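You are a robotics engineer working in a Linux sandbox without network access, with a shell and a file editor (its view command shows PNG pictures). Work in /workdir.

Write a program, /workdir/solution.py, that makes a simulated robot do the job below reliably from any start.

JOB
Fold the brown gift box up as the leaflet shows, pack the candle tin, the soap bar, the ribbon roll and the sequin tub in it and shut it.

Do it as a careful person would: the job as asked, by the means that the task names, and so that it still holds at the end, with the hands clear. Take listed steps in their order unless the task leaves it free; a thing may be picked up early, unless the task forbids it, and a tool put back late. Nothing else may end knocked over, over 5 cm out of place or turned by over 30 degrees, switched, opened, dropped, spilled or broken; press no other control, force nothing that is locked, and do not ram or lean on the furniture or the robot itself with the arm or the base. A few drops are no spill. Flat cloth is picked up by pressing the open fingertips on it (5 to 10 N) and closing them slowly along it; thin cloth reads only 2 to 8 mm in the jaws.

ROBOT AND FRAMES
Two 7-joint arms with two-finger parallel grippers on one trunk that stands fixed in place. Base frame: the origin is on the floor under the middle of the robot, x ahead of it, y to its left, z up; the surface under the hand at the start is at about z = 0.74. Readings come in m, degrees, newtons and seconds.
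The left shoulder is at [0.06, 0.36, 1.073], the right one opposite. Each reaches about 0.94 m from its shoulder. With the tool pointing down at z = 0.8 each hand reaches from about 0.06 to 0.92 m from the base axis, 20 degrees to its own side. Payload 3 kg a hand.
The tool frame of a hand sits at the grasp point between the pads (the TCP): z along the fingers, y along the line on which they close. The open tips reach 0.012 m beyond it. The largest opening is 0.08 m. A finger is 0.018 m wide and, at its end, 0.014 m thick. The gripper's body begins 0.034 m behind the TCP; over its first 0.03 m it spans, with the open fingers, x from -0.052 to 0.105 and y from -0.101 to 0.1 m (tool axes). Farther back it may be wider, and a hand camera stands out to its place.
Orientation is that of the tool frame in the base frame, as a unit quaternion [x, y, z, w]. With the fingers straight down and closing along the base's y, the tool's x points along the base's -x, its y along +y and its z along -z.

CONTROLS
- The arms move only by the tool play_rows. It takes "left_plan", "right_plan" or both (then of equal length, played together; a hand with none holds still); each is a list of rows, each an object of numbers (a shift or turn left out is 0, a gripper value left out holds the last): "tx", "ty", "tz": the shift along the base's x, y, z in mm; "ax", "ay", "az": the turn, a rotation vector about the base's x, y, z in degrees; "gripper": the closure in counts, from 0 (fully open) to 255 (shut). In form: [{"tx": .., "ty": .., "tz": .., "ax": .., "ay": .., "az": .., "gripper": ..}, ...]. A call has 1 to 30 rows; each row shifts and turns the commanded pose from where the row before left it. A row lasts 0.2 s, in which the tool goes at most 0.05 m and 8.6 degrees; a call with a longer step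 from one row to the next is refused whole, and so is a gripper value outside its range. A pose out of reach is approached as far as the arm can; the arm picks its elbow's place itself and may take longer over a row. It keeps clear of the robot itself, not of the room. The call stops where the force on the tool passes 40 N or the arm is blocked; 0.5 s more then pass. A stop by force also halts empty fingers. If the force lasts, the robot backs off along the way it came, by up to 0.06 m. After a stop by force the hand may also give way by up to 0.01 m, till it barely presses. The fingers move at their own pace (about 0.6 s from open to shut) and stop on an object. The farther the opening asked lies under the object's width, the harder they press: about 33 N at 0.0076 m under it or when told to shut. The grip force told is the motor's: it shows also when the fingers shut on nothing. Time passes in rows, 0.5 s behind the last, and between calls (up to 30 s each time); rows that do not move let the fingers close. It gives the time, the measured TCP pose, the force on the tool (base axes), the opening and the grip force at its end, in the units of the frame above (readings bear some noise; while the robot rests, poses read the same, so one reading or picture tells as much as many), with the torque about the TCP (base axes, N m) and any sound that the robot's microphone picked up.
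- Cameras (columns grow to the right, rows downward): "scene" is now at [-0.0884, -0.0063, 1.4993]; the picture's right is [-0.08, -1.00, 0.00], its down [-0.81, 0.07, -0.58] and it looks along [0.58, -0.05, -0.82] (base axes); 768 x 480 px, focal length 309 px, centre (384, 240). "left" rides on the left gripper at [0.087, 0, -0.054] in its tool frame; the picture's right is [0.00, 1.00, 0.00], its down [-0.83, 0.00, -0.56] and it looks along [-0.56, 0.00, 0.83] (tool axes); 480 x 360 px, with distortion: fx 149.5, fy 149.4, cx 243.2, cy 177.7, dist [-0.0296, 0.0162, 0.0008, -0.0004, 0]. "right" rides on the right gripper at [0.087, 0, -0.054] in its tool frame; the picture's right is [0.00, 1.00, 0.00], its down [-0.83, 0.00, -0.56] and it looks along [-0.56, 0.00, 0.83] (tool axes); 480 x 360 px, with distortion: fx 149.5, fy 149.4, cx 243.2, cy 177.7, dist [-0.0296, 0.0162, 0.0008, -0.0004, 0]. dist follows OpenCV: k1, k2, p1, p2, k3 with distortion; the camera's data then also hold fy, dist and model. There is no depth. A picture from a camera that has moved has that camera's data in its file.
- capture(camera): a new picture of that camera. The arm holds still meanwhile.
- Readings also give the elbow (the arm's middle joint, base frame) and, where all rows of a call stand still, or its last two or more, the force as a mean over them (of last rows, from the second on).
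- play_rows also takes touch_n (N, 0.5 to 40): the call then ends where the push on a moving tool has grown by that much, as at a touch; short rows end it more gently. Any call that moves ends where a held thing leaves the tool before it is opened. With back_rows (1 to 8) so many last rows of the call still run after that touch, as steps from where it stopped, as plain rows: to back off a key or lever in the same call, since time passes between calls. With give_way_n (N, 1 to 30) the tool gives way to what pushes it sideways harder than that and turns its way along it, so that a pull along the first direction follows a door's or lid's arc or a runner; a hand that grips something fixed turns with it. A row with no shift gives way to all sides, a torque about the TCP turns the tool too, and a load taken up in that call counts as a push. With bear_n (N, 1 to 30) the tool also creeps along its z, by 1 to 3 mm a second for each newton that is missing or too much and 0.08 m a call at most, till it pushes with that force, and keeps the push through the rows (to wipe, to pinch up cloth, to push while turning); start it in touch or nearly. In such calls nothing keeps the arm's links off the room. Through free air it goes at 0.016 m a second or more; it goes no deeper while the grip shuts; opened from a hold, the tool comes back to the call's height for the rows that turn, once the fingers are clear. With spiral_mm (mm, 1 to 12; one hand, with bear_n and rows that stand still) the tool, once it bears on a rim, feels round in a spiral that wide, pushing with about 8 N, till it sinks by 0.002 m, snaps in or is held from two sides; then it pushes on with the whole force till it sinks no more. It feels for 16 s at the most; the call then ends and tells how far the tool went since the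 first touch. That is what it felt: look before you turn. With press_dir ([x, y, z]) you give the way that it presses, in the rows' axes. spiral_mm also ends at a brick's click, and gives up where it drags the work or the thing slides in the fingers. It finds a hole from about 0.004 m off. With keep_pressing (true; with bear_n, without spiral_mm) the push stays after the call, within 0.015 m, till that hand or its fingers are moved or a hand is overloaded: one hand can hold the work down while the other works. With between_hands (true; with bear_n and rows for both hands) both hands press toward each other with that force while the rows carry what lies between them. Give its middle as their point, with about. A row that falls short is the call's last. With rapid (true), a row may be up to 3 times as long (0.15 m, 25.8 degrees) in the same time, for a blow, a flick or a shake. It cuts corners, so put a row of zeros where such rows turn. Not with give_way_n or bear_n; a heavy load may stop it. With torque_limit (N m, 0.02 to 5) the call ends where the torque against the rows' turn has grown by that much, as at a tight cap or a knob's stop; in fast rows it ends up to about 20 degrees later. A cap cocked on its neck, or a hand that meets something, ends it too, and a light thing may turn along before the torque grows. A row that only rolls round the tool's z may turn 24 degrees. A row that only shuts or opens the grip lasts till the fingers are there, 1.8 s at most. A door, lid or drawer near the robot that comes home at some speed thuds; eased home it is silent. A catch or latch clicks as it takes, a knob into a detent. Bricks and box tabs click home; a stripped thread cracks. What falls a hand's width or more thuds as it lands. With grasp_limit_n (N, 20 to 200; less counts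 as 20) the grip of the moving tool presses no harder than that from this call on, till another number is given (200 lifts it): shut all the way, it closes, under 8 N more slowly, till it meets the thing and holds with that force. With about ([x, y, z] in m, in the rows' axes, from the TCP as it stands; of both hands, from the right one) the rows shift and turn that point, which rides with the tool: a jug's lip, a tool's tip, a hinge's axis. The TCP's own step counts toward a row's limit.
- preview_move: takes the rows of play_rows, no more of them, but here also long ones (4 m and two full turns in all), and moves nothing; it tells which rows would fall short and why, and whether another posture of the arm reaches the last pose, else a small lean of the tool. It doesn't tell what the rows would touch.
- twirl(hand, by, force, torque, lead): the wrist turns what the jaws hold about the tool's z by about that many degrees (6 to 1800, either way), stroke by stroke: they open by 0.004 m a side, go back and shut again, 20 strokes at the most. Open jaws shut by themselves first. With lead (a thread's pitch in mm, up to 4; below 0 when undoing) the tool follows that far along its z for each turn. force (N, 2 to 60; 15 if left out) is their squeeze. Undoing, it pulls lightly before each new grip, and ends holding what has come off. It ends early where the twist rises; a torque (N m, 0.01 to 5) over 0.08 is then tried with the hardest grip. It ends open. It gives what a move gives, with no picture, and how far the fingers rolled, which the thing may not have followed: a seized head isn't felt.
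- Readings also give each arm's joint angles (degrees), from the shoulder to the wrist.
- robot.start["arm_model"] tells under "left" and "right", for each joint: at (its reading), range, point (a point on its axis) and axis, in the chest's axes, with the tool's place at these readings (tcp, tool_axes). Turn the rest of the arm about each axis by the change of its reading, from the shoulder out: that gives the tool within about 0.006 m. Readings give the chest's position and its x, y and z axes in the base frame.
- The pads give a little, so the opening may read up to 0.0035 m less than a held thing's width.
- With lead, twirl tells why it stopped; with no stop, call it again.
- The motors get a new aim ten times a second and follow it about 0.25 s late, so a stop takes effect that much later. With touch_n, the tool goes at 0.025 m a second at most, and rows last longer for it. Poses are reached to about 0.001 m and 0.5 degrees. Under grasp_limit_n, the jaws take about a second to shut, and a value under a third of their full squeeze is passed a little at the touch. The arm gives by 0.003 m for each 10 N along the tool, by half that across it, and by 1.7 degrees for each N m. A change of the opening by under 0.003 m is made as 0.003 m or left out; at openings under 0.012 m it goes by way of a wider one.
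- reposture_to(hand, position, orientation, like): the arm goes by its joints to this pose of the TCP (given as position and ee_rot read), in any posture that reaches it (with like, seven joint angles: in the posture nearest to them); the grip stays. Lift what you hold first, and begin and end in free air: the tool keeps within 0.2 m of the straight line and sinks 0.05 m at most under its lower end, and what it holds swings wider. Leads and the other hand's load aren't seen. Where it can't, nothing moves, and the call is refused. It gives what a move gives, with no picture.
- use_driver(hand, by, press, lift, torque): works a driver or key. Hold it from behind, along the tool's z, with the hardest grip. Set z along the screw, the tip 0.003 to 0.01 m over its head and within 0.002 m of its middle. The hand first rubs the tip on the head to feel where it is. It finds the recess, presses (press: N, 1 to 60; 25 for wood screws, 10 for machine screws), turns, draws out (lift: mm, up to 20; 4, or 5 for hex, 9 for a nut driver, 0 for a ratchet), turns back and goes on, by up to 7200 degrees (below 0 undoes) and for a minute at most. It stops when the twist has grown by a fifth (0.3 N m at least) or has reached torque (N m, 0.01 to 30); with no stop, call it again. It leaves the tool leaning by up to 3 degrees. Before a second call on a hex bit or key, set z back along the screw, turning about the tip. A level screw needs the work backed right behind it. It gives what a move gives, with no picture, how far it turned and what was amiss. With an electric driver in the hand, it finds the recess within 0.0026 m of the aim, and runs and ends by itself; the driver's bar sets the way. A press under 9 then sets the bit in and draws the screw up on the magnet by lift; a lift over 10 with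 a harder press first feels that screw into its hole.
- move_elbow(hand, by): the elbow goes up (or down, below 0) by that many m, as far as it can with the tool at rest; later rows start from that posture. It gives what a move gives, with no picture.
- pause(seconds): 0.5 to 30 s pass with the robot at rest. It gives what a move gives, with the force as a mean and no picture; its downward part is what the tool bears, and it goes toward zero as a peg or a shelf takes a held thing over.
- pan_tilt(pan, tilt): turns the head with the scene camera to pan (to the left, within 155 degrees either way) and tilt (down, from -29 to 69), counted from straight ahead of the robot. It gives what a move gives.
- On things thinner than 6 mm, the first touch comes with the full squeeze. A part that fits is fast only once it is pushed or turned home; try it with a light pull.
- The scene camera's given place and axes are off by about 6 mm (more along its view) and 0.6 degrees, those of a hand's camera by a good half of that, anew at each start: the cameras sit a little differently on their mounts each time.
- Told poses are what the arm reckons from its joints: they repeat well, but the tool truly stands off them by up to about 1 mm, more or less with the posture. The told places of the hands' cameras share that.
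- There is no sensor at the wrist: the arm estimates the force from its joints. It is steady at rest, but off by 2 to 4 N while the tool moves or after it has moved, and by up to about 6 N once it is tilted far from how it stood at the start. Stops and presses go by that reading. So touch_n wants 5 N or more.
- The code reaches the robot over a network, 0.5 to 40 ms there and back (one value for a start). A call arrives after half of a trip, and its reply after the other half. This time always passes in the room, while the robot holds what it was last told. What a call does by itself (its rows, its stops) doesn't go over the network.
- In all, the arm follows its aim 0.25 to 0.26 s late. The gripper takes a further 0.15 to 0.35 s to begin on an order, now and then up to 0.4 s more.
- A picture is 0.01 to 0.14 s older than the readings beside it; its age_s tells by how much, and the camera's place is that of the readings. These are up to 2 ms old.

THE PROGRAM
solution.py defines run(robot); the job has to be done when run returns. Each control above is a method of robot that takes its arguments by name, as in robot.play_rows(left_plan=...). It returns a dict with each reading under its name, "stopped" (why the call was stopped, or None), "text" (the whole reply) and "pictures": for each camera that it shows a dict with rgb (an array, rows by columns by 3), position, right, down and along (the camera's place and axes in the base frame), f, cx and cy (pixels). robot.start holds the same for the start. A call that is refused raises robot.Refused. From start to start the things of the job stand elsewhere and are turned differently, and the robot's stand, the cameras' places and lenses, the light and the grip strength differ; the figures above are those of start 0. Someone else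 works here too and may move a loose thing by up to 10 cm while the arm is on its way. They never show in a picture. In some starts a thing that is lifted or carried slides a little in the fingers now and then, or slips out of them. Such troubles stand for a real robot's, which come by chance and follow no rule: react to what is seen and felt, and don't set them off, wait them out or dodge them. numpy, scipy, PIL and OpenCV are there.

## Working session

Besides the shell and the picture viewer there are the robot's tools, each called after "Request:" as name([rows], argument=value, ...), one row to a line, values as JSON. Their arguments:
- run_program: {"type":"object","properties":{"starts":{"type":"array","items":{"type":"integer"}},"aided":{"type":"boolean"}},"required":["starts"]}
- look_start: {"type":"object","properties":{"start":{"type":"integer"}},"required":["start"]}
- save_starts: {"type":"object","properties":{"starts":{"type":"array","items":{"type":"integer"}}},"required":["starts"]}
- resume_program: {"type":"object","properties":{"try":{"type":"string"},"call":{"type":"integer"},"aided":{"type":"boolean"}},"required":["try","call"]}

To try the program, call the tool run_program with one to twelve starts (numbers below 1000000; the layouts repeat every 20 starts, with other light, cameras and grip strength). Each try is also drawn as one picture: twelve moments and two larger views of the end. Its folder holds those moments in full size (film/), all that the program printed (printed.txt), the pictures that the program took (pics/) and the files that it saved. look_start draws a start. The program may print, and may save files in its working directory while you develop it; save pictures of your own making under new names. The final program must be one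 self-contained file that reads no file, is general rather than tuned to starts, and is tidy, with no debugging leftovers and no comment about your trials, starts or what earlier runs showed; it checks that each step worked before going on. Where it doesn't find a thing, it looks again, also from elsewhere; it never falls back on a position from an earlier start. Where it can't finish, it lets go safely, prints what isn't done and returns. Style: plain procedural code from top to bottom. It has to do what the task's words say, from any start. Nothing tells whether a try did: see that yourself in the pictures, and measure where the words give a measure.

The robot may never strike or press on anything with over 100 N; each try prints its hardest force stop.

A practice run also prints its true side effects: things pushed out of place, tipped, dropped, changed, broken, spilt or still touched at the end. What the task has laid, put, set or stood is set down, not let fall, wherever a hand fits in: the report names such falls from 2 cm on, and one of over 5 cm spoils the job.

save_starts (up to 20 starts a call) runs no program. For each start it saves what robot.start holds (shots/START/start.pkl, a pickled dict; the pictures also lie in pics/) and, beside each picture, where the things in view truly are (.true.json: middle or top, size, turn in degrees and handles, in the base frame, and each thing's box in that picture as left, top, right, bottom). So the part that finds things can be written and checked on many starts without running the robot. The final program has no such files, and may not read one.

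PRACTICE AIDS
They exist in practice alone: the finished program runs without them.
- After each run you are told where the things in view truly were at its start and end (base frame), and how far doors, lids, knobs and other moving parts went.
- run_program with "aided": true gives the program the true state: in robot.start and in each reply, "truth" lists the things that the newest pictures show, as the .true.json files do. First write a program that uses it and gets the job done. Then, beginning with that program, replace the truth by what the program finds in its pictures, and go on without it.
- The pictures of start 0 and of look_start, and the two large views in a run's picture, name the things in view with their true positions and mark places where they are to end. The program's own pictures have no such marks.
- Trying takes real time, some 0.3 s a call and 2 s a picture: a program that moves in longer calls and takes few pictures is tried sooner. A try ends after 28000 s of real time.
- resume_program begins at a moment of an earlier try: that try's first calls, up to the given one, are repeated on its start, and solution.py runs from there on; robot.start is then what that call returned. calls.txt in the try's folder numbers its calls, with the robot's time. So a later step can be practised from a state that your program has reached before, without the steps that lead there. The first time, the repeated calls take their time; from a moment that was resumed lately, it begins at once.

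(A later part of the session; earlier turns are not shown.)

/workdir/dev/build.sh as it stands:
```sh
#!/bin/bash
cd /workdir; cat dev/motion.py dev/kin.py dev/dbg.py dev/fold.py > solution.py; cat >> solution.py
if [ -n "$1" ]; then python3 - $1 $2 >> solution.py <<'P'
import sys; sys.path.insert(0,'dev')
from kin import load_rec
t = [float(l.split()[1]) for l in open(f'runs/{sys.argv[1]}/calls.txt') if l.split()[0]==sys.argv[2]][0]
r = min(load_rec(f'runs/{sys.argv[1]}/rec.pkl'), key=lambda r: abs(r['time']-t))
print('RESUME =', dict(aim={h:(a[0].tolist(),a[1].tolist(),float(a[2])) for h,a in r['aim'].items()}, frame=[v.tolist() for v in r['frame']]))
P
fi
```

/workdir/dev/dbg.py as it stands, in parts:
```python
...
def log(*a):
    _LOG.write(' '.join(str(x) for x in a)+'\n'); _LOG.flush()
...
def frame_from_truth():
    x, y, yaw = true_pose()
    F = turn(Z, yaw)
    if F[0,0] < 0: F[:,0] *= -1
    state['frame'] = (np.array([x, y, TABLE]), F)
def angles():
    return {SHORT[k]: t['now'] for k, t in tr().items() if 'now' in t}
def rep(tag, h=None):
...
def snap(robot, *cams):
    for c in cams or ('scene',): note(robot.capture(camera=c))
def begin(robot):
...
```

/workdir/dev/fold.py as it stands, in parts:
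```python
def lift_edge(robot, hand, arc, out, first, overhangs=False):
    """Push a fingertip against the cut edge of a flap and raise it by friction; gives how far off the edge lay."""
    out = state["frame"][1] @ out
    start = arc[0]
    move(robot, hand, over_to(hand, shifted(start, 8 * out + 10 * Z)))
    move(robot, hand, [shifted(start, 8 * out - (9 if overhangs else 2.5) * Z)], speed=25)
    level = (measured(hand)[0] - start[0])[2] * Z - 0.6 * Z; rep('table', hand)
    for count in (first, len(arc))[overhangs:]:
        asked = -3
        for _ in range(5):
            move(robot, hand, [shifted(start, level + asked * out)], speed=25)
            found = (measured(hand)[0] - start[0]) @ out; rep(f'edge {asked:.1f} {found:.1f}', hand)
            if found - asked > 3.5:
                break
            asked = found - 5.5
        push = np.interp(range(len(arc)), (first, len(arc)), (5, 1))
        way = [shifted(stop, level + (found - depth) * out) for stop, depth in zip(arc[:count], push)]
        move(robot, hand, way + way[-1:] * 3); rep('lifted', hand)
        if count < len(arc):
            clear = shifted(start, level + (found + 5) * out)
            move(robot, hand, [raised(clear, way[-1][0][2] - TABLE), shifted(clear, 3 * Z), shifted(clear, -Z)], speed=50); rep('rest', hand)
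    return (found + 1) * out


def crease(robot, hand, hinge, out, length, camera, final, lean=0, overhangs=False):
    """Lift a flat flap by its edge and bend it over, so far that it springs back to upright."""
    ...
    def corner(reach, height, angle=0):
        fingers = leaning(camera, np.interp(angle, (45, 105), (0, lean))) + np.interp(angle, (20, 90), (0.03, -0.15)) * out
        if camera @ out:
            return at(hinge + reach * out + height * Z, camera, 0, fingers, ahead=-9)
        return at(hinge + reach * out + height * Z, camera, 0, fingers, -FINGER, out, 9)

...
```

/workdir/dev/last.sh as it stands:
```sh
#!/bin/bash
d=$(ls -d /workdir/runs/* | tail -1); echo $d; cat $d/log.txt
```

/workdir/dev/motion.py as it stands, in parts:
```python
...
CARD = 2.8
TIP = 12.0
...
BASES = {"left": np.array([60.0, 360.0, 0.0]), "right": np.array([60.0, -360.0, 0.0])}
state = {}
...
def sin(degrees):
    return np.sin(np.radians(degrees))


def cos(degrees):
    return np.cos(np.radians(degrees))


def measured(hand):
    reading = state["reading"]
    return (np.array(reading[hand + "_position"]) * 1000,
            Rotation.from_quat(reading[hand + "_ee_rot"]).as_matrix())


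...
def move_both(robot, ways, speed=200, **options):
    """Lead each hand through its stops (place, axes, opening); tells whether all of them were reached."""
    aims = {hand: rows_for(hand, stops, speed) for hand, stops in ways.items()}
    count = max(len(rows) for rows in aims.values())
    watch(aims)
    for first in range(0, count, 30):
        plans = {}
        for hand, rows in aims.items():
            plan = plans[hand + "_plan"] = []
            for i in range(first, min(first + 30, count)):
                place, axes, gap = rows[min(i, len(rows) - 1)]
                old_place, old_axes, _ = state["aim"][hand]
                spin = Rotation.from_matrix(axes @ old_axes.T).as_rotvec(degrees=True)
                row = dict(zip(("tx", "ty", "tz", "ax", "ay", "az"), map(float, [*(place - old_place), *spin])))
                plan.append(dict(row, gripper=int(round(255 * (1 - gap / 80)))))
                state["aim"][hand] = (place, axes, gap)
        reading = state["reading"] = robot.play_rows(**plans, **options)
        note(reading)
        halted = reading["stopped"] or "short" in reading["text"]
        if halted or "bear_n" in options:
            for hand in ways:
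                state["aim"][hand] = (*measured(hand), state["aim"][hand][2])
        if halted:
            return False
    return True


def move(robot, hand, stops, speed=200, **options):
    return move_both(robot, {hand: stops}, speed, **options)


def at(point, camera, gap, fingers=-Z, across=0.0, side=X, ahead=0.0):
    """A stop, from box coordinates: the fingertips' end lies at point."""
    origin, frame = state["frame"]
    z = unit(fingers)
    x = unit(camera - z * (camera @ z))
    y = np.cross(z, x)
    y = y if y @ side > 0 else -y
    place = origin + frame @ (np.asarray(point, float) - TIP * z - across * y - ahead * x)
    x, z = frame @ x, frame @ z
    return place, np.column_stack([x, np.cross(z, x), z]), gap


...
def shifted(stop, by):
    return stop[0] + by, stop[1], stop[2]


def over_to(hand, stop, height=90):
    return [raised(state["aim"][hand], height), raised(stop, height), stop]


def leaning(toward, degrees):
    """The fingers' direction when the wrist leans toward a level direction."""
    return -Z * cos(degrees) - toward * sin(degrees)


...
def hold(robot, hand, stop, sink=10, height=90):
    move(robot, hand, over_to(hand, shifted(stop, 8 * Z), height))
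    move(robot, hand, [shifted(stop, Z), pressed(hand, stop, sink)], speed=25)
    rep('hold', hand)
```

```bash
cd /workdir && dev/last.sh | sed -e 's/ fw=90 in=90 top=90//'
```

```text
/workdir/runs/028_start8
hold t=197.3 r [  0.9 -85.3  68.7] F[ 2.1 -1.1 20.3] w=69.8 Lbe=-2 Ls=89 Rs=89 | box [-0.2  0.1  2. ] -1 0 CLR 26 8.18 8.18
ear 90 t=202.4 l [60.1 97.5 47. ] F[0.1 2.4 0.8] w=0.0 Lfe=90 Ls=89 Rbe=92 Rfe=90 Rs=89 | box [-0.2  0.1  2. ] -1 0
ear bent t=207.0 l [65.8 56.  46.8] F[-2.7  0.5 -0.3] w=0.0 Lbe=-2 Lfe=90 Ls=89 Rbe=161 Rfe=90 Rs=89 | box [-0.2  0.1  2. ] -1 0
ear done t=208.7 l [ 61.3 102.   99.8] F[-0.5  0.4  0.2] w=0.0 Lfe=90 Ls=89 Rbe=91 Rfe=90 Rs=89 | box [-0.2  0.1  2. ] -1 0
ear 90 t=214.0 l [-55.7  97.2  47. ] F[ 0.1  2.6 -1. ] w=0.0 Lbe=93 Lfe=90 Ls=89 Rbe=91 Rfe=90 Rs=89 | box [-0.2  0.1  2. ] -1 0
ear bent t=218.5 l [-61.9  56.4  46.7] F[-1.1  1.4  0.6] w=0.0 Lbe=155 Lfe=90 Ls=89 Rbe=91 Rfe=90 Rs=89 | box [-0.2  0.1  2. ] -1 0
ear done t=220.3 l [-57.3 102.4  99.5] F[-0.7  2.1 -0.7] w=0.0 Lbe=87 Lfe=90 Ls=89 Rbe=91 Rfe=90 Rs=89 | box [-0.2  0.1  2. ] -1 0
away t=222.0 Lfe=90 Ls=89 Rbe=91 Rfe=90 Rs=89 | box [-0.2  0.1  2. ] -1 0
hold t=228.4 r [  0.6 140.2  16.4] F[-0.6 -3.2 15.6] w=79.7 Lbe=87 Ls=89 Rbe=91 Rs=89 in=90 | box [ 0.4 -0.6  2. ] -1 0 CLR 38 8.19 8.18
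table t=231.9 l [160.8 282.   19.9] F[-0.5 -0.5  0.3] w=0.0 Lbe=87 Ls=89 Rbe=91 Rs=89 in=90 | box [ 0.4 -0.6  2. ] -1 0 CLR 21 5.7 6.4
edge -3.0 -0.8 t=233.0 l [149.8 282.1  29. ] F[0.2 1.1 0.5] w=0.0 Lbe=87 Ls=89 Rbe=91 Rs=89 in=90 | box [ 0.4 -0.6  2. ] -1 0 CLR 20 5.7 6.4
edge -6.3 -4.6 t=233.7 l [146.  282.2  28.4] F[-1.4 -0.7 -0.2] w=0.0 Lbe=87 Ls=89 Rbe=91 Rs=89 in=90 | box [ 0.4 -0.6  2. ] -1 0 CLR 20 5.7 6.4
edge -10.1 -7.4 t=234.5 l [143.2 282.3  29.1] F[-1.5  0.4 -1. ] w=0.0 Lbe=87 Ls=89 Rbe=91 Rs=89 in=90 | box [ 0.4 -0.6  2. ] -1 0 CLR 21 5.7 6.4
edge -12.9 -10.8 t=235.2 l [139.8 282.4  29.4] F[-0.5 -0.1  1.1] w=0.0 Lbe=87 Ls=89 Rbe=91 Rs=89 in=90 | box [ 0.4 -0.6  2. ] -1 0 CLR 21 5.7 6.4
edge -16.3 -13.4 t=235.9 l [137.2 282.4  29.2] F[ 0.3 -1.1 -0.8] w=0.0 Lbe=87 Ls=89 Rbe=91 Rs=89 in=90 | box [ 0.4 -0.6  2. ] -1 0 CLR 21 5.7 6.4
lifted t=238.5 l [130.3 281.7  46.7] F[ 0.2  2.1 -0.8] w=0.0 Lbe=87 Ls=89 Rbe=91 Rs=89 in=90 | box [ 0.4 -0.6  2. ] -1 0 CLR 19 5.7 6.4
rest t=240.0 l [144.3 282.   27.9] F[-0.9 -0.8 -0.6] w=0.0 Lbe=87 Ls=89 Rbe=91 Rs=89 in=90 | box [0.3 0.4 2. ] -1 0 CLR 19 5.7 6.4
edge -3.0 -0.6 t=240.9 l [150.  281.8  28.4] F[-0.1  0.3 -1.8] w=0.0 Lbe=87 Ls=89 Rbe=91 Rs=89 in=90 | box [0.3 0.4 2. ] -1 0 CLR 21 5.7 6.4
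edge -6.1 -4.1 t=241.7 l [146.5 281.8  28.5] F[-1.2 -0.  -1. ] w=0.0 Lbe=87 Ls=89 Rbe=91 Rs=89 in=90 | box [0.3 0.4 2. ] -1 0 CLR 21 5.7 6.4
edge -9.6 -7.1 t=242.4 l [143.5 281.7  28.9] F[-1.  -0.3 -1.3] w=0.0 Lbe=87 Ls=89 Rbe=91 Rs=89 in=90 | box [0.3 0.4 2. ] -1 0 CLR 21 5.7 6.4
edge -12.6 -10.3 t=243.1 l [140.3 281.8  28.7] F[-1.1 -0.8 -0.3] w=0.0 Lbe=87 Ls=89 Rbe=91 Rs=89 in=90 | box [0.3 0.4 2. ] -1 0 CLR 21 5.7 6.4
edge -15.8 -13.6 t=244.0 l [137.  281.9  28.5] F[ 0.1 -0.9 -1.9] w=0.0 Lbe=87 Ls=89 Rbe=91 Rs=89 in=90 | box [0.3 0.4 2. ] -1 0 CLR 21 5.7 6.4
lifted t=248.3 l [116.4 282.7  66.8] F[ 1.1  1.1 -1.5] w=0.0 Lbe=87 Ls=89 Rbe=91 Rs=89 in=90 | box [0.3 0.4 2. ] -1 0 CLR 18 5.7 6.4
bent t=254.7 l [ 64.4 283.9  35.3] F[-0.6  0.6  0.2] w=0.0 Lbe=87 Ls=89 Rbe=91 Rs=89 in=90 | box [0.3 0.4 2. ] -1 0 CLR 24 5.8 6.4
done t=256.9 l [117.6 284.   98.4] F[-1.7  0.7 -2.2] w=0.0 Lbe=87 Ls=89 Rbe=91 Rs=89 in=90 | box [0.3 0.4 2. ] -1 0 CLR 28 8.10 8.18
table t=260.9 l [-156.4  282.2   12.3] F[0.3 2.9 0. ] w=0.0 Lbe=87 Ls=89 Rbe=91 Rs=89 in=90 | box [-0.6 -0.7  2. ] -1 0 CLR 24 8.24 8.18 LIM 6 l4
edge -3.0 -5.8 t=262.1 l [-144.9  281.8   20.9] F[ 0.3  1.1 -0.8] w=0.0 Lbe=87 Ls=89 Rbe=91 Rs=89 in=90 | box [-0.6 -0.7  2. ] -1 0
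edge -11.3 -12.8 t=263.0 l [-137.8  282.6   20.9] F[-1.3  2.4  1. ] w=0.0 Lbe=87 Ls=89 Rbe=91 Rs=89 in=90 | box [-0.6 -0.7  2. ] -1 0 CLR 38 8.11 8.18
edge -18.3 -20.0 t=263.9 l [-130.7  281.7   20.7] F[-0.4  1.1 -0.5] w=0.0 Lbe=87 Ls=89 Rbe=91 Rs=89 in=90 | box [-0.6 -0.7  2. ] -1 0 CLR 33 8.11 8.18
edge -25.5 -27.7 t=264.9 l [-123.  282.   21.] F[-0.1  2.1  0.9] w=0.0 Lbe=87 Ls=89 Rbe=91 Rs=89 in=90 | box [-0.6 -0.7  2. ] -1 0 CLR 29 8.11 8.18
edge -33.2 -35.4 t=265.8 l [-115.3  281.6   20.8] F[ 0.1  1.3 -0.2] w=0.0 Lbe=87 Ls=89 Rbe=91 Rs=89 in=90 | box [-0.6 -0.7  2. ] -1 0 CLR 24 8.11 8.18
lifted t=270.1 l [-90.8 282.8  58.9] F[-0.8  0.6 -1.1] w=0.0 Lbe=87 Ls=89 Rbe=91 Rs=89 in=90 | box [-0.6 -0.7  2. ] -1 0 CLR 20 8.3 8.18
bent t=276.3 l [-38.7 284.2  34.6] F[-0.1  1.1  0.9] w=0.0 Lbe=87 Ls=89 Rbe=91 Rs=89 in=90 | box [-0.6 -0.7  2. ] -1 0 CLR 24 8.19 8.18
done t=279.0 l [-113.7  284.8   97.9] F[-1.6 -0.5  0.8] w=0.0 Lbe=87 Ls=89 Rbe=91 Rs=89 in=90 | box [ 0.4 -0.6  2. ] -1 0 CLR 28 8.19 8.18 LIM 8 l4
table t=282.3 l [ 57.5 379.1  18.1] F[-1.2  0.8  0.9] w=0.0 Lbe=87 Ls=89 Rbe=91 Rs=89 in=90 | box [ 0.4 -0.6  2. ] -1 0 LIM 8 l4
edge -3.0 -3.9 t=283.4 l [ 56.9 367.5  26.6] F[0.7 0.7 0.1] w=0.0 Lbe=87 Ls=89 Rbe=91 Rs=89 in=90 | box [ 0.4 -0.6  2. ] -1 0
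edge -9.4 -10.4 t=284.3 l [ 57.2 361.   27.1] F[-0.9  2.3 -1.1] w=0.0 Lbe=87 Ls=89 Rbe=91 Rs=89 in=90 | box [ 0.4 -0.6  2. ] -1 0
edge -15.9 -16.5 t=285.3 l [ 56.5 354.9  26.4] F[ 0.7  0.5 -1.6] w=0.0 Lbe=87 Ls=89 Rbe=91 Rs=89 in=90 | box [ 0.4 -0.6  2. ] -1 0
edge -22.0 -23.1 t=286.2 l [ 56.5 348.3  26. ] F[ 0.1  1.7 -1.8] w=0.0 Lbe=87 Ls=89 Rbe=91 Rs=89 in=90 | box [ 0.4 -0.6  2. ] -1 0
edge -28.6 -29.7 t=287.1 l [ 56.5 341.7  26.1] F[-1.3  2.6  0. ] w=0.0 Lbe=87 Ls=89 Rbe=91 Rs=89 in=90 | box [ 0.4 -0.6  2. ] -1 0
lifted t=289.7 l [ 57.  332.1  44.7] F[-2.3  2.2 -0.5] w=0.0 Lbe=87 Ls=89 Rbe=91 Rs=89 in=90 | box [ 0.4 -0.6  2. ] -1 0
rest t=291.2 l [ 56.6 345.9  25.9] F[ 0.7  0.1 -0.4] w=0.0 Lbe=87 Ls=89 Rbe=91 Rs=89 in=90 | box [ 0.4 -0.6  2. ] -1 0
edge -3.0 -4.2 t=292.7 l [ 56.8 367.2  27.1] F[ 0.8  0.3 -1.4] w=0.0 Lbe=87 Ls=89 Rbe=91 Rs=89 in=90 | box [ 0.4 -0.6  2. ] -1 0
edge -9.7 -10.4 t=293.6 l [ 57.3 361.   26.2] F[-0.8  0.9  0.1] w=0.0 Lbe=87 Ls=89 Rbe=91 Rs=89 in=90 | box [ 0.4 -0.6  2. ] -1 0
edge -15.9 -17.1 t=294.6 l [ 57.5 354.3  26.6] F[-1.5  1.8  0.2] w=0.0 Lbe=87 Ls=89 Rbe=91 Rs=89 in=90 | box [ 0.4 -0.6  2. ] -1 0
edge -22.6 -23.9 t=295.5 l [ 56.5 347.5  27. ] F[-2.   0.7  0.5] w=0.0 Lbe=87 Ls=89 Rbe=91 Rs=89 in=90 | box [ 0.4 -0.6  2. ] -1 0
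edge -29.4 -30.1 t=296.4 l [ 56.6 341.3  26.2] F[-0.8  2.6  0.7] w=0.0 Lbe=87 Ls=89 Rbe=91 Rs=89 in=90 | box [ 0.4 -0.6  2. ] -1 0
lifted t=300.8 l [ 57.  317.4  65.1] F[-0.2  0.5 -1. ] w=0.0 Lbe=87 Ls=89 Rbe=91 Rs=89 in=90 | box [ 0.4 -0.6  2. ] -1 0
bent t=307.2 l [ 57.1 262.9  26.3] F[-1.6  0.3  1.1] w=0.0 Lbe=87 Ls=89 Rbe=91 Rs=89 in=90 | box [ 0.4 -0.6  2. ] -1 0 CLR 7 8.9 8.10
done t=309.5 l [ 57.3 335.7  97.7] F[ 0.1  1.8 -0.2] w=0.0 Lbe=87 Ls=89 Rbe=91 Rs=89 in=90 | box [ 0.4 -0.6  2. ] -1 0 CLR 10 8.9 8.18
end t=309.5 Lbe=87 Ls=89 Rbe=91 Rs=89 in=90 | box [ 0.4 -0.6  2. ] -1 0
```

```bash
cd /workdir && tail -1 runs/028_start8/calls.txt && python3 - <<'E'
s=open('dev/motion.py').read()
s=s.replace("            for hand in ways:\n                state[\"aim\"]","            for hand in BASES:\n                state[\"aim\"]")
open('dev/motion.py','w').write(s)
E
cat > /tmp/r3.py <<'E'

def run(robot):
    begin(robot); snap(robot, 'right', 'left'); frame_from_truth()
    A, B = 'left', 'right'
    state['aim'][A] = (state['aim'][A][0] + (measured(A)[0]-state['aim'][A][0]), state['aim'][A][1], 0)
    for sx in (1, -1):
        crease(robot, A, (sx*92, 292), sx*X, 45, Y, 160, 10, sx < 0)
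    crease(robot, A, (55, 317.2), Y, 45.5, Y, 175, 0)
    snap(robot, 'left', 'scene'); rep('end')
E
dev/build.sh 028_start8 183 < /tmp/r3.py; python3 dev/dry.py 028_start8:183 | sort -k3 | grep -v edge
```

```text
183 309.5 s capture
rest  LIM 0 l5 IKERR 26
lifted  LIM 0 l5 IKERR 27
lifted  LIM 0 l5 IKERR 29
table  LIM 0 l6 IKERR 64
== start 028_start8:183
bent  CLR 13 8.10 8.10 LIM 0 l5 IKERR 32
done  CLR 15 8.10 8.10 LIM 0 l5 IKERR 46
lifted  CLR 20 8.18 8.18
lifted  CLR 20 8.18 8.18
rest  CLR 22 8.18 8.18
bent  CLR 22 8.19 8.18
table  CLR 24 8.19 8.18 LIM 8 l4
done  CLR 26 8.19 8.18
bent  CLR 28 8.3 8.18
done  CLR 28 8.3 8.18 LIM 10 l4
lifted  CLR 31 8.3 8.18
```

```bash
cd /workdir && grep " 228.[45] " runs/028_start8/calls.txt; n=$(grep " 228.[45] " runs/028_start8/calls.txt | tail -1 | cut -d' ' -f1); dev/build.sh 028_start8 $n < /tmp/r3.py; python3 dev/dry.py 028_start8:$n | grep -v edge
```

```text
136 228.4 s play_rows
137 228.4 s capture
== start 028_start8:137
table  CLR 21 5.7 6.4
lifted  CLR 20 8.18 8.18
rest  CLR 22 8.18 8.18
lifted  CLR 19 8.18 8.18
bent  CLR 21 8.19 8.18
done  CLR 26 8.19 8.18
table  CLR 24 8.19 8.18 LIM 6 l4
lifted  CLR 31 8.3 8.18
bent  CLR 28 8.3 8.18
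done  CLR 28 8.3 8.18 LIM 10 l4
table  LIM 10 l4
bent  CLR 18 8.9 8.10
done  CLR 21 8.19 8.18
```

Request:
resume_program(try="028_start8", call=137, aided=true)

```text
start 8: the program ran to its end; ended at 297 s after 38 calls; force stops 1, the hardest at 48 N; side effects: fair box lid is still touched; picture: runs/029_start8/film.png
truly, at the start (base frame, m): brown gift box middle [0.542, -0.087, 0.741], turned -1.0 degrees; candle tin middle [0.615, -0.406, 0.753], turned -20.0 degrees; brown gift box inside top [0.542, -0.085, 0.743], turned -1.0 degrees; soap bar middle [0.544, -0.508, 0.752], turned -123.0 degrees; ribbon roll middle [0.587, 0.372, 0.75], turned 12.0 degrees; sequin tub middle [0.688, 0.34, 0.752], turned -95.0 degrees; brown gift box lid flap middle [0.548, 0.253, 0.741], turned to 0.0 degrees (shut 90.0, open 0.0); brown gift box lid middle [0.546, 0.144, 0.741], turned to 0.0 degrees (shut 90.0, open 0.0); brown gift box inner wall middle [0.54, -0.264, 0.741], turned to -0.0 degrees (shut 90.0, open 0.0); brown gift box left lid wing middle [0.433, 0.15, 0.741], turned to 0.0 degrees (shut 90.0, open 0.0); brown gift box wall top middle [0.54, -0.235, 0.741], turned to -0.0 degrees (shut 90.0, open 0.0); brown gift box front wall middle [0.541, -0.205, 0.741], turned to -0.0 degrees (shut 90.0, open 0.0); brown gift box right lid wing middle [0.659, 0.146, 0.741], turned to 0.0 degrees (shut 90.0, open 0.0); brown gift box back wall middle [0.544, 0.031, 0.741], turned to -0.0 degrees (shut 90.0, open 0.0); brown gift box left front ear middle [0.418, -0.202, 0.741], turned to -0.0 degrees (shut 90.0, open 0.0); brown gift box right front ear middle [0.664, -0.206, 0.741], turned to -0.0 degrees (shut 90.0, open 0.0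)
truly, at the end (base frame, m): brown gift box middle [0.498, -0.092, 0.742], turned -3.0 degrees; candle tin middle [0.615, -0.406, 0.753], turned -20.0 degrees; brown gift box inside top [0.498, -0.091, 0.743], turned -3.0 degrees; soap bar middle [0.544, -0.508, 0.752], turned -123.0 degrees; ribbon roll middle [0.587, 0.372, 0.75], turned 12.0 degrees; sequin tub middle [0.688, 0.34, 0.752], turned -95.0 degrees; brown gift box back wall middle [0.504, 0.026, 0.742], turned to -0.0 degrees (shut 90.0, open 0.0); brown gift box lid middle [0.509, 0.139, 0.741], turned to 0.0 degrees (shut 90.0, open 0.0); brown gift box right back ear middle [0.57, -0.008, 0.768], turned to 90.7 degrees (shut 90.0, open 0.0); brown gift box left back ear middle [0.435, 0.001, 0.768], turned to 86.9 degrees (shut 90.0, open 0.0); brown gift box lid flap middle [0.515, 0.247, 0.742], turned to 0.9 degrees (shut 90.0, open 0.0); brown gift box right lid wing middle [0.602, 0.137, 0.762], turned to 89.3 degrees (shut 90.0, open 0.0); brown gift box left lid wing middle [0.417, 0.147, 0.762], turned to 88.9 degrees (shut 90.0, open 0.0); brown gift box right side middle [0.595, -0.097, 0.768], turned to 89.2 degrees (shut 90.0, open 0.0); brown gift box left side middle [0.401, -0.088, 0.768], turned to 89.2 degrees (shut 90.0, open 0.0); brown gift box inner wall middle [0.494, -0.177, 0.768], turned to 89.7 degrees (shut 90.0, open 0.0)
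truly, parts that move: brown gift box lid flap turns from 90 (shut) to 0 (open) degrees: 0 at the start, 0 to 0.9 on the way, 0.9 at the end; brown gift box lid turns from 90 (shut) to 0 (open) degrees: 0 at the start, 0 to 0.1 on the way, 0 at the end; brown gift box inner wall turns from 90 (shut) to 0 (open) degrees: -0 at the start, -0 to 89.7 on the way, 89.7 at the end; brown gift box left lid wing turns from 90 (shut) to 0 (open) degrees: 0 at the start, -0.1 to 156.1 on the way, 88.9 at the end; brown gift box wall top turns from 90 (shut) to 0 (open) degrees: -0 at the start, -0 to 89.6 on the way, 89.6 at the end; brown gift box front wall turns from 90 (shut) to 0 (open) degrees: -0 at the start, -0 to 89.5 on the way, 89.5 at the end; brown gift box right lid wing turns from 90 (shut) to 0 (open) degrees: 0 at the start, 0 to 156.8 on the way, 89.3 at the end; brown gift box back wall turns from 90 (shut) to 0 (open) degrees: -0 at the start, -0.2 to -0 on the way, -0 at the end
```

```bash
cd /workdir && dev/last.sh | sed -e 's/ fw=90//; s/ in=90//; s/ top=90//; s/ [LR]s=89//g; s/ [LR]be=[0-9]*//g'
```

```text
/workdir/runs/029_start8
table t=231.8 l [159.5 283.5  11.9] F[-0.4  0.9  5.6] w=0.0 | box [0.4 0.3 2. ] -1 0 CLR 20 5.7 6.4
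edge -3.0 -1.4 t=232.9 l [149.2 284.1  12.1] F[3.3 0.4 0.4] w=0.0 | box [0.4 0.3 2. ] -1 0 CLR 20 5.7 6.3
edge -6.9 -3.7 t=233.6 l [146.9 284.9  12.4] F[ 7.2  3.4 -0.3] w=0.0 | box [0.4 0.3 2. ] -1 0 CLR 21 5.7 6.3
edge -9.2 -5.0 t=234.4 l [145.6 285.6  12.4] F[ 9.7  4.5 -0.3] w=0.0 | box [0.4 0.3 1. ] -1 0 CLR 20 5.7 6.3
lifted t=236.9 l [140.4 286.1  29.1] F[ 8.9  5.  -3.4] w=0.0 Rw=22 | box [ 0.4 -0.7  2. ] 0 0 CLR 19 5.7 6.4
rest t=238.4 l [151.3 282.8  12.1] F[-2.7  1.7  3.6] w=0.0 Rw=6 | box [ 0.4 -0.7  2. ] 0 0 CLR 18 5.7 6.4
edge -3.0 -2.3 t=239.2 l [148.4 283.   12.1] F[0.7 1.6 1.9] w=0.0 Rw=6 | box [0.4 0.3 2. ] 0 0 CLR 21 5.7 6.3
edge -7.8 -6.7 t=239.9 l [144.  283.1  12. ] F[4.  0.1 0.1] w=0.0 Rw=6 | box [0.4 0.3 2. ] 0 0 CLR 21 5.7 6.3
edge -12.2 -8.1 t=240.6 l [142.5 284.6  13. ] F[11.4  2.2 -1.5] w=0.0 Rw=7 | box [1.4 0.4 2. ] 0 0 CLR 21 5.7 6.3
lifted t=245.0 l [119.8 284.1  47.3] F[ 2.7  1.4 -1.7] w=0.0 Rw=63 | box [1.4 0.4 2. ] 0 0 CLR 17 5.7 6.4
bent t=251.1 l [ 68.1 283.9  26.9] F[ 0.1 -0.1  4.8] w=0.0 Rw=157 | box [1.4 0.4 2. ] 0 0 CLR 27 8.10 8.18
done t=253.2 l [115.4 285.7  88.1] F[-0.3  1.2 -0.1] w=0.0 Rw=89 | box [1.4 0.4 2. ] 0 0 CLR 28 8.10 8.18
table t=257.3 l [-158.6  282.8    2.3] F[-1.1  0.6 -0.3] w=0.0 Rw=89 | box [1.4 0.4 2. ] 0 0 CLR 24 8.24 8.18 LIM 6 l4
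edge -3.0 -0.1 t=258.4 l [-150.5  283.5    2.1] F[-13.    2.9   6.5] w=0.0 Rw=89 | box [ 3.4 -0.6  2. ] -1 0
edge -5.6 -1.7 t=259.2 l [-148.9  283.6    1.9] F[-14.3   5.4   5.1] w=0.0 Rw=89 | box [ 3.4 -1.6  2. ] -1 0
lifted t=263.5 l [-127.7  284.3   37.5] F[-6.4  4.5 -0.3] w=0.0 Lw=56 Rw=89 | box [ 3.4 -1.6  2. ] -2 0 CLR 40 8.3 8.18 LIM 12 l4
bent t=269.7 l [-73.7 284.6  26.4] F[0.9 1.1 4.6] w=0.0 Lw=156 Rw=89 | box [ 2.4 -1.6  2. ] -2 0 CLR 29 8.3 8.18 LIM 11 l4
done t=271.9 l [-115.7  285.3   87.7] F[-0.1 -0.3 -1.1] w=0.0 Lw=89 Rw=89 | box [ 2.4 -1.6  2. ] -2 0 CLR 31 8.3 8.18 LIM 9 l4
table t=275.1 l [ 55.  379.   12.1] F[-3.6  2.  10.3] w=0.0 Lw=89 Rw=89 | box [ 1.4 -1.6  2. ] -2 0 LIM 9 l4
edge -3.0 -1.9 t=276.3 l [ 54.9 369.4  12.2] F[-2.8  7.9  3.6] w=0.0 Lw=89 Rw=89 | box [ 1.4 -1.6  2. ] -2 0
edge -7.4 -2.9 t=277.0 l [ 55.5 368.4  12.1] F[-2.1 13.1  4.8] w=0.0 Lw=89 Rw=89 | box [ 0.4 -1.7  2. ] -2 0
lifted t=279.5 l [ 55.  359.   28.9] F[-1.6  1.2  0.4] w=0.0 Lw=89 Rw=89 | box [-0.6 -2.7  2. ] -2 0
  !! ['stopped in row 5 (left hand): the force on the tool passed its limit at 48 N (the readings are from after the stop); the commanded pose is now the measured one']
rest t=281.2 l [ 54.8 373.1  12.4] F[-2.1  0.5  1.7] w=0.3 Lw=89 Rw=89 | box [-0.6 -1.7  1. ] -2 0
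edge -3.0 -1.4 t=281.9 l [ 54.7 369.9  12. ] F[-2.4  4.   3.1] w=0.0 Lw=89 Rw=89 | box [-0.6 -1.7  1. ] -2 0
edge -6.9 -4.4 t=282.6 l [ 55.7 366.9  12.2] F[-1.5  6.7  2.8] w=0.0 Lw=89 Rw=89 | box [-1.5 -3.7  2. ] -2 0
edge -9.9 -8.5 t=283.4 l [ 55.8 362.8  12.1] F[1.5 4.4 3. ] w=0.0 Lw=89 Rw=89 | box [-2.4 -7.7  2. ] -2 0
edge -14.0 -12.3 t=284.1 l [ 55.9 359.   12.1] F[-0.7  6.2  2.2] w=0.0 Lw=89 Rw=89 | box [ -3.4 -10.7   2. ] -3 0
edge -17.8 -15.3 t=284.8 l [ 56.  356.   12.2] F[0.2 7.  2.3] w=0.0 Lw=89 Rw=89 | box [ -4.3 -13.8   2. ] -3 0
lifted t=289.2 l [ 55.4 333.3  49.5] F[-1.5  0.8 -1.2] w=0.0 Lw=89 Rw=89 | box [ -5.2 -18.8   2. ] -3 0
bent t=295.3 l [ 55.1 278.9  16.3] F[-1.7  1.2 -1. ] w=0.0 Lw=89 Rw=89 | box [ -5.2 -18.8   2. ] -3 0 CLR 22 8.20 8.18
done t=297.4 l [ 55.3 336.9  88.1] F[ 0.2  3.3 -0.2] w=0.0 Lw=89 Rw=89 | box [ -5.2 -18.8   2. ] -3 0 CLR 23 8.19 8.18
end t=297.4 Lw=89 Rw=89 | box [ -5.2 -18.8   2. ] -3 0
```

```bash
cd /workdir && n=$(grep " 277.0 " runs/029_start8/calls.txt | tail -1 | cut -d' ' -f1); echo $n; cat > /tmp/r3.py <<'E'

def run(robot):
    begin(robot); snap(robot, 'left'); 
    A, B = 'left', 'right'
    out = state['frame'][1] @ Y
    s0 = state['aim'][A]; rep('start', A); rep('holder', B)
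    for a in range(2, 25, 2):
        move(robot, A, [shifted(s0, 45.5*(cos(a)-1)*out + 45.5*sin(a)*Z)]); rep(f'a {a}', A); log(np.degrees(measured(A)[1][:,2]), angles().get('flap'))
    snap(robot, 'left', 'scene'); rep('end')
E
dev/build.sh 029_start8 $n < /tmp/r3.py
```

```text
163
```

Request:
resume_program(try="029_start8", call=163, aided=true)

```text
start 8: the program ran to its end; ended at 286 s after 15 calls; force stops 0; side effects: fair box lid is still touched; picture: runs/030_start8/film.png
truly, at the start (base frame, m): brown gift box middle [0.542, -0.087, 0.741], turned -1.0 degrees; candle tin middle [0.615, -0.406, 0.753], turned -20.0 degrees; brown gift box inside top [0.542, -0.085, 0.743], turned -1.0 degrees; soap bar middle [0.544, -0.508, 0.752], turned -123.0 degrees; ribbon roll middle [0.587, 0.372, 0.75], turned 12.0 degrees; sequin tub middle [0.688, 0.34, 0.752], turned -95.0 degrees; brown gift box lid flap middle [0.548, 0.253, 0.741], turned to 0.0 degrees (shut 90.0, open 0.0); brown gift box lid middle [0.546, 0.144, 0.741], turned to 0.0 degrees (shut 90.0, open 0.0); brown gift box inner wall middle [0.54, -0.264, 0.741], turned to -0.0 degrees (shut 90.0, open 0.0); brown gift box left lid wing middle [0.433, 0.15, 0.741], turned to 0.0 degrees (shut 90.0, open 0.0); brown gift box wall top middle [0.54, -0.235, 0.741], turned to -0.0 degrees (shut 90.0, open 0.0); brown gift box front wall middle [0.541, -0.205, 0.741], turned to -0.0 degrees (shut 90.0, open 0.0); brown gift box right lid wing middle [0.659, 0.146, 0.741], turned to 0.0 degrees (shut 90.0, open 0.0); brown gift box back wall middle [0.544, 0.031, 0.741], turned to -0.0 degrees (shut 90.0, open 0.0); brown gift box left front ear middle [0.418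, -0.202, 0.741], turned to -0.0 degrees (shut 90.0, open 0.0); brown gift box right front ear middle [0.664, -0.206, 0.741], turned to -0.0 degrees (shut 90.0, open 0.0)
truly, at the end (base frame, m): brown gift box middle [0.503, -0.076, 0.742], turned -2.0 degrees; candle tin middle [0.615, -0.406, 0.753], turned -20.0 degrees; brown gift box inside top [0.503, -0.074, 0.743], turned -2.0 degrees; soap bar middle [0.544, -0.508, 0.752], turned -123.0 degrees; ribbon roll middle [0.587, 0.372, 0.75], turned 12.0 degrees; sequin tub middle [0.688, 0.34, 0.752], turned -95.0 degrees; brown gift box back wall middle [0.508, 0.042, 0.741], turned to -0.0 degrees (shut 90.0, open 0.0); brown gift box lid flap middle [0.516, 0.264, 0.742], turned to 0.5 degrees (shut 90.0, open 0.0); brown gift box left back ear middle [0.439, 0.016, 0.768], turned to 87.0 degrees (shut 90.0, open 0.0); brown gift box right back ear middle [0.574, 0.009, 0.768], turned to 90.9 degrees (shut 90.0, open 0.0); brown gift box lid middle [0.512, 0.155, 0.741], turned to 0.0 degrees (shut 90.0, open 0.0); brown gift box right lid wing middle [0.604, 0.155, 0.762], turned to 89.3 degrees (shut 90.0, open 0.0); brown gift box left lid wing middle [0.42, 0.162, 0.762], turned to 88.9 degrees (shut 90.0, open 0.0); brown gift box right side middle [0.6, -0.079, 0.768], turned to 89.2 degrees (shut 90.0, open 0.0); brown gift box left side middle [0.406, -0.072, 0.768], turned to 89.2 degrees (shut 90.0, open 0.0); brown gift box inner wall middle [0.5, -0.16, 0.768], turned to 89.7 degrees (shut 90.0, open 0.0)
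truly, parts that move: brown gift box lid flap turns from 90 (shut) to 0 (open) degrees: 0 at the start, 0 to 5.9 on the way, 0.5 at the end; brown gift box lid turns from 90 (shut) to 0 (open) degrees: 0 at the start, 0 to 0.1 on the way, 0 at the end; brown gift box inner wall turns from 90 (shut) to 0 (open) degrees: -0 at the start, -0 to 89.7 on the way, 89.7 at the end; brown gift box left lid wing turns from 90 (shut) to 0 (open) degrees: 0 at the start, -0.1 to 156.1 on the way, 88.9 at the end; brown gift box wall top turns from 90 (shut) to 0 (open) degrees: -0 at the start, -0 to -0 on the way, -0 at the end; brown gift box front wall turns from 90 (shut) to 0 (open) degrees: -0 at the start, -0 to -0 on the way, -0 at the end; brown gift box right lid wing turns from 90 (shut) to 0 (open) degrees: 0 at the start, 0 to 156.8 on the way, 89.3 at the end; brown gift box back wall turns from 90 (shut) to 0 (open) degrees: -0 at the start, -0.1 to -0 on the way, -0 at the end
```

```bash
cd /workdir && dev/last.sh | sed -e 's/ fw=90//; s/ in=90//; s/ top=90//; s/ [LR]s=89//g; s/ [LR]be=[0-9]*//g'
```

```text
/workdir/runs/030_start8
start t=277.0 l [ 55.5 368.3  12.1] F[-2.1 13.1  4.8] w=0.0 Lw=89 Rw=89 | box [ 0.4 -1.7  2. ] -2 0
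holder t=277.0 r [  2.4 138.8  16.3] F[ 3.2 -4.  15.2] w=79.4 Lw=89 Rw=89 | box [ 0.4 -1.7  2. ] -2 0
a 2 t=277.8 l [ 55.7 367.9  12.1] F[ 1.2 12.8 -1.2] w=0.0 Lw=89 Rw=89 | box [ 0.4 -2.7  1. ] -2 0
[  0.    1.6 -57.3] 0.0
a 4 t=278.5 l [ 55.7 367.9  12.6] F[ 0.5 13.1 -1.9] w=0.0 Lw=89 Rw=89 | box [ 0.4 -2.7  2. ] -2 0
[  0.    1.6 -57.3] 0.7
a 6 t=279.2 l [ 55.5 367.8  13.8] F[ 1.  11.2 -1.9] w=0.0 Lw=89 Rw=89 flap=2 | box [ 0.4 -2.7  2. ] -2 0
[  0.    1.6 -57.3] 2.5
a 8 t=279.9 l [ 55.8 367.7  15.7] F[ 0.3 11.7 -1.9] w=0.0 Lw=89 Rw=89 flap=5 | box [-0.6 -2.7  2. ] -2 0
[  0.1   1.7 -57.3] 4.7
a 10 t=280.7 l [ 55.5 367.7  17.3] F[ 0.6 10.9 -2. ] w=0.0 Lw=89 Rw=89 flap=6 | box [-0.6 -2.7  2. ] -2 0
[  0.1   1.7 -57.3] 5.9
a 12 t=281.5 l [ 55.1 362.8  19.6] F[-1.  2.  0.] w=0.0 Lw=89 Rw=89 | box [-0.6 -2.7  2. ] -2 0
[  0.    1.3 -57.3] 0.5
a 14 t=282.3 l [ 54.9 362.3  21.2] F[-1.3  2.  -0.6] w=0.0 Lw=89 Rw=89 | box [-0.6 -2.7  2. ] -2 0
[  0.    1.3 -57.3] 0.5
a 16 t=283.0 l [ 55.4 362.   22.6] F[-1.6  1.1 -1.5] w=0.0 Lw=89 Rw=89 | box [-0.6 -2.7  2. ] -2 0
[  0.    1.3 -57.3] 0.5
a 18 t=283.7 l [ 55.  362.1  23.9] F[-0.7  2.  -0.4] w=0.0 Lw=89 Rw=89 | box [-0.6 -2.7  2. ] -2 0
[  0.    1.3 -57.3] 0.5
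a 20 t=284.4 l [ 55.1 360.5  25.6] F[-0.   1.9 -1.3] w=0.0 Lw=89 Rw=89 | box [-0.6 -2.7  2. ] -2 0
[  0.    1.3 -57.3] 0.5
a 22 t=285.2 l [ 55.8 360.4  27.4] F[ 1.   0.3 -2.7] w=0.0 Lw=89 Rw=89 | box [-0.6 -2.7  2. ] -2 0
[  0.    1.3 -57.3] 0.5
a 24 t=285.9 l [ 55.  360.4  28.6] F[ 0.1  0.9 -3.1] w=0.0 Lw=89 Rw=89 | box [-0.6 -2.7  2. ] -2 0
[  0.    1.3 -57.3] 0.5
end t=285.9 Lw=89 Rw=89 | box [-0.6 -2.7  2. ] -2 0
```

```bash
cd /workdir && python3 - <<'E'
s=open('dev/fold.py').read()
s=s.replace("""        if camera @ out:
            return at(hinge + reach * out + height * Z, camera, 0, fingers, ahead=-9)
""","")
s=s.replace("shifted(start, 8 * out + 10 * Z)","shifted(start, 8 * out + 6 * Z)")
s=s.replace("(9 if overhangs else 2.5) * Z)], speed=25)","(9 if overhangs else 2.5) * Z)], speed=12)")
s=s.replace("""shifted(clear, 3 * Z), shifted(clear, -Z)], speed=50); rep('rest', hand)""","""shifted(clear, 3 * Z)], speed=50)
            move(robot, hand, [shifted(clear, -Z)], speed=10); rep('rest', hand)""")
open('dev/fold.py','w').write(s)
E
n=$(tail -1 runs/030_start8/calls.txt | cut -d' ' -f1); echo $n; cat > /tmp/r3.py <<'E'

def run(robot):
    begin(robot); snap(robot, 'scene'); frame_from_truth()
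    A, B = 'left', 'right'
    crease(robot, A, (56, 317.2), Y, 45.5, -X, 178, 0)
    snap(robot, 'left', 'scene'); rep('end')
E
dev/build.sh 030_start8 $n < /tmp/r3.py; python3 dev/dry.py 030_start8:$n | grep -v edge
```

```text
178
== start 030_start8:178
lifted  CLR 30 8.18 8.18
rest  CLR 34 8.18 8.18
lifted  CLR 27 8.10 8.18
bent  CLR 18 8.17 8.18
done  CLR 18 8.10 8.17
```

Request:
resume_program(try="030_start8", call=178, aided=true)

```text
start 8: the program ran to its end; ended at 312 s after 15 calls; force stops 0; side effects: fair box lid is still touched; picture: runs/031_start8/film.png
truly, at the start (base frame, m): brown gift box middle [0.542, -0.087, 0.741], turned -1.0 degrees; candle tin middle [0.615, -0.406, 0.753], turned -20.0 degrees; brown gift box inside top [0.542, -0.085, 0.743], turned -1.0 degrees; soap bar middle [0.544, -0.508, 0.752], turned -123.0 degrees; ribbon roll middle [0.587, 0.372, 0.75], turned 12.0 degrees; sequin tub middle [0.688, 0.34, 0.752], turned -95.0 degrees; brown gift box lid flap middle [0.548, 0.253, 0.741], turned to 0.0 degrees (shut 90.0, open 0.0); brown gift box lid middle [0.546, 0.144, 0.741], turned to 0.0 degrees (shut 90.0, open 0.0); brown gift box inner wall middle [0.54, -0.264, 0.741], turned to -0.0 degrees (shut 90.0, open 0.0); brown gift box left lid wing middle [0.433, 0.15, 0.741], turned to 0.0 degrees (shut 90.0, open 0.0); brown gift box wall top middle [0.54, -0.235, 0.741], turned to -0.0 degrees (shut 90.0, open 0.0); brown gift box front wall middle [0.541, -0.205, 0.741], turned to -0.0 degrees (shut 90.0, open 0.0); brown gift box right lid wing middle [0.659, 0.146, 0.741], turned to 0.0 degrees (shut 90.0, open 0.0); brown gift box back wall middle [0.544, 0.031, 0.741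], turned to -0.0 degrees (shut 90.0, open 0.0); brown gift box left front ear middle [0.418, -0.202, 0.741], turned to -0.0 degrees (shut 90.0, open 0.0); brown gift box right front ear middle [0.664, -0.206, 0.741], turned to -0.0 degrees (shut 90.0, open 0.0)
truly, at the end (base frame, m): brown gift box middle [0.502, -0.076, 0.742], turned -2.0 degrees; candle tin middle [0.615, -0.406, 0.753], turned -20.0 degrees; brown gift box inside top [0.502, -0.074, 0.743], turned -2.0 degrees; soap bar middle [0.544, -0.508, 0.752], turned -123.0 degrees; ribbon roll middle [0.587, 0.372, 0.75], turned 12.0 degrees; sequin tub middle [0.688, 0.34, 0.752], turned -95.0 degrees; brown gift box back wall middle [0.507, 0.042, 0.741], turned to -0.0 degrees (shut 90.0, open 0.0); brown gift box left back ear middle [0.439, 0.016, 0.768], turned to 87.0 degrees (shut 90.0, open 0.0); brown gift box right back ear middle [0.573, 0.009, 0.768], turned to 90.8 degrees (shut 90.0, open 0.0); brown gift box lid middle [0.512, 0.155, 0.741], turned to 0.0 degrees (shut 90.0, open 0.0); brown gift box lid flap middle [0.515, 0.238, 0.763], turned to 98.9 degrees (shut 90.0, open 0.0); brown gift box right lid wing middle [0.604, 0.155, 0.762], turned to 89.3 degrees (shut 90.0, open 0.0); brown gift box left lid wing middle [0.42, 0.162, 0.762], turned to 88.9 degrees (shut 90.0, open 0.0); brown gift box right side middle [0.599, -0.08, 0.768], turned to 89.2 degrees (shut 90.0, open 0.0); brown gift box left side middle [0.406, -0.072, 0.768], turned to 89.2 degrees (shut 90.0, open 0.0); brown gift box inner wall middle [0.499, -0.161, 0.768], turned to 89.7 degrees (shut 90.0, open 0.0)
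truly, parts that move: brown gift box lid flap turns from 90 (shut) to 0 (open) degrees: 0 at the start, 0 to 172 on the way, 98.9 at the end; brown gift box lid turns from 90 (shut) to 0 (open) degrees: 0 at the start, 0 to 0 on the way, 0 at the end; brown gift box inner wall turns from 90 (shut) to 0 (open) degrees: -0 at the start, -0 to 89.7 on the way, 89.7 at the end; brown gift box left lid wing turns from 90 (shut) to 0 (open) degrees: 0 at the start, 0 to 88.9 on the way, 88.9 at the end; brown gift box wall top turns from 90 (shut) to 0 (open) degrees: -0 at the start, -0 to -0 on the way, -0 at the end; brown gift box front wall turns from 90 (shut) to 0 (open) degrees: -0 at the start, -0 to -0 on the way, -0 at the end; brown gift box right lid wing turns from 90 (shut) to 0 (open) degrees: 0 at the start, 0 to 89.3 on the way, 89.3 at the end; brown gift box back wall turns from 90 (shut) to 0 (open) degrees: -0 at the start, -0 to -0 on the way, -0 at the end
```

```bash
cd /workdir && dev/last.sh | sed -e 's/ fw=90//; s/ in=90//; s/ top=90//; s/ [LR]s=89//g; s/ [LR]be=[0-9]*//g'
```

```text
/workdir/runs/031_start8
table t=291.0 l [ 65.6 384.4  11.9] F[-2.5  0.9  6. ] w=0.0 Lw=89 Rw=89 | box [-0.4 -0.6  2. ] -2 0
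edge -3.0 -0.9 t=292.2 l [ 66.5 375.4  12.2] F[-1.7  8.8  5.2] w=0.0 Lw=89 Rw=89 | box [-0.4 -0.6  2. ] -2 0
edge -6.4 -1.5 t=292.9 l [ 66.4 374.8  12.2] F[-1.1 14.1  6.1] w=0.0 Lw=89 Rw=89 | box [-0.4 -0.6  2. ] -2 0
lifted t=295.4 l [ 66.6 369.9  28.6] F[-0.6  9.  -1.9] w=0.0 Lw=89 Rw=89 flap=22 | box [-0.4 -0.6  2. ] -2 0
rest t=297.7 l [ 66.  379.9  11.9] F[-2.9  2.3  5.5] w=0.0 Lw=89 Rw=89 flap=5 | box [-0.4 -0.6  2. ] -2 0
edge -3.0 -1.1 t=298.6 l [ 66.7 375.2  12.1] F[-1.2  5.4  4.3] w=0.0 Lw=89 Rw=89 flap=5 | box [-0.4 -0.6  2. ] -2 0
edge -6.6 -2.3 t=299.4 l [ 66.8 374.   12.1] F[-1.1 11.5  5.4] w=0.0 Lw=89 Rw=89 flap=5 | box [-0.4 -0.6  2. ] -2 0
lifted t=303.7 l [ 66.  351.5  47.9] F[-0.9  3.8 -4.2] w=0.0 Lw=89 Rw=89 flap=64 | box [-1.4 -0.6  2. ] -2 0
bent t=309.9 l [ 67.  297.1  17.4] F[-1.9  6.3 10.8] w=0.0 Lw=89 Rw=89 flap=172 | box [-1.4 -0.6  2. ] -2 0 CLR 20 8.18 8.18
done t=312.0 l [ 65.6 340.6  86.9] F[-0.9  3.6 -1.5] w=0.0 Lw=89 Rw=89 flap=99 | box [-1.4 -0.6  2. ] -2 0 CLR 19 8.10 8.18
end t=312.0 Lw=89 Rw=89 flap=99 | box [-1.4 -0.6  2. ] -2 0
```

```bash
cd /workdir && cat >> dev/fold.py <<'E'


def lid_point(x, wall, lid, along, inward):
    angles = np.array([wall, wall + lid, wall + lid + 90])
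    lengths = np.array([53, along, inward])
    return np.array([x, 91.4 + lengths @ cos(angles), CARD / 2 + lengths @ sin(angles)])


def raise_back_wall(robot, hand):
    def pinch(wall, gap):
        return at(lid_point(92, wall, 0, 146, 27), Y, gap, leaning(Y, np.interp(wall, (0, 90), (25, -10))), depth=TIP * 0.7)

    move(robot, hand, over_to(hand, pinch(0, 24))); rep('at wing', hand)
    move(robot, hand, [pinch(0, 0)], grasp_limit_n=20); rep('pinched', hand)
    for a in (15, 30, 45, 60, 75, 90):
        move(robot, hand, [pinch(a - 7.5, 0), pinch(a, 0)], speed=100); rep('raise', hand)
    move(robot, hand, [pinch(90, 0)] * 12)
    move(robot, hand, [pinch(75, 0), pinch(65, 0)]); rep('back', hand)
    move(robot, hand, [pinch(65, 24)], grasp_limit_n=200); rep('open', hand)
    move(robot, hand, [shifted(pinch(65, 24), 60 * Z)]); rep('off', hand)
E
python3 - <<'E'
s=open('/workdir/dev/motion.py').read()
s=s.replace("side=X, ahead=0.0):","side=X, ahead=0.0, depth=0.0):").replace("- TIP * z -","- (TIP - depth) * z -")
open('/workdir/dev/motion.py','w').write(s)
E
n=$(tail -1 runs/031_start8/calls.txt | cut -d' ' -f1); echo $n; cat > /tmp/r3.py <<'E'

def run(robot):
    begin(robot); snap(robot, 'scene'); frame_from_truth()
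    A, B = 'left', 'right'
    hold(robot, B, at((0,-88.3,56), -Y, 70, leaning(-Y, 8), ahead=5), sink=8, height=90)
    snap(robot, 'scene')
    raise_back_wall(robot, A)
    snap(robot, 'left', 'scene'); rep('end')
E
dev/build.sh 031_start8 $n < /tmp/r3.py; python3 dev/dry.py 031_start8:$n | grep -v edge
```

```text
193
== start 031_start8:193
```

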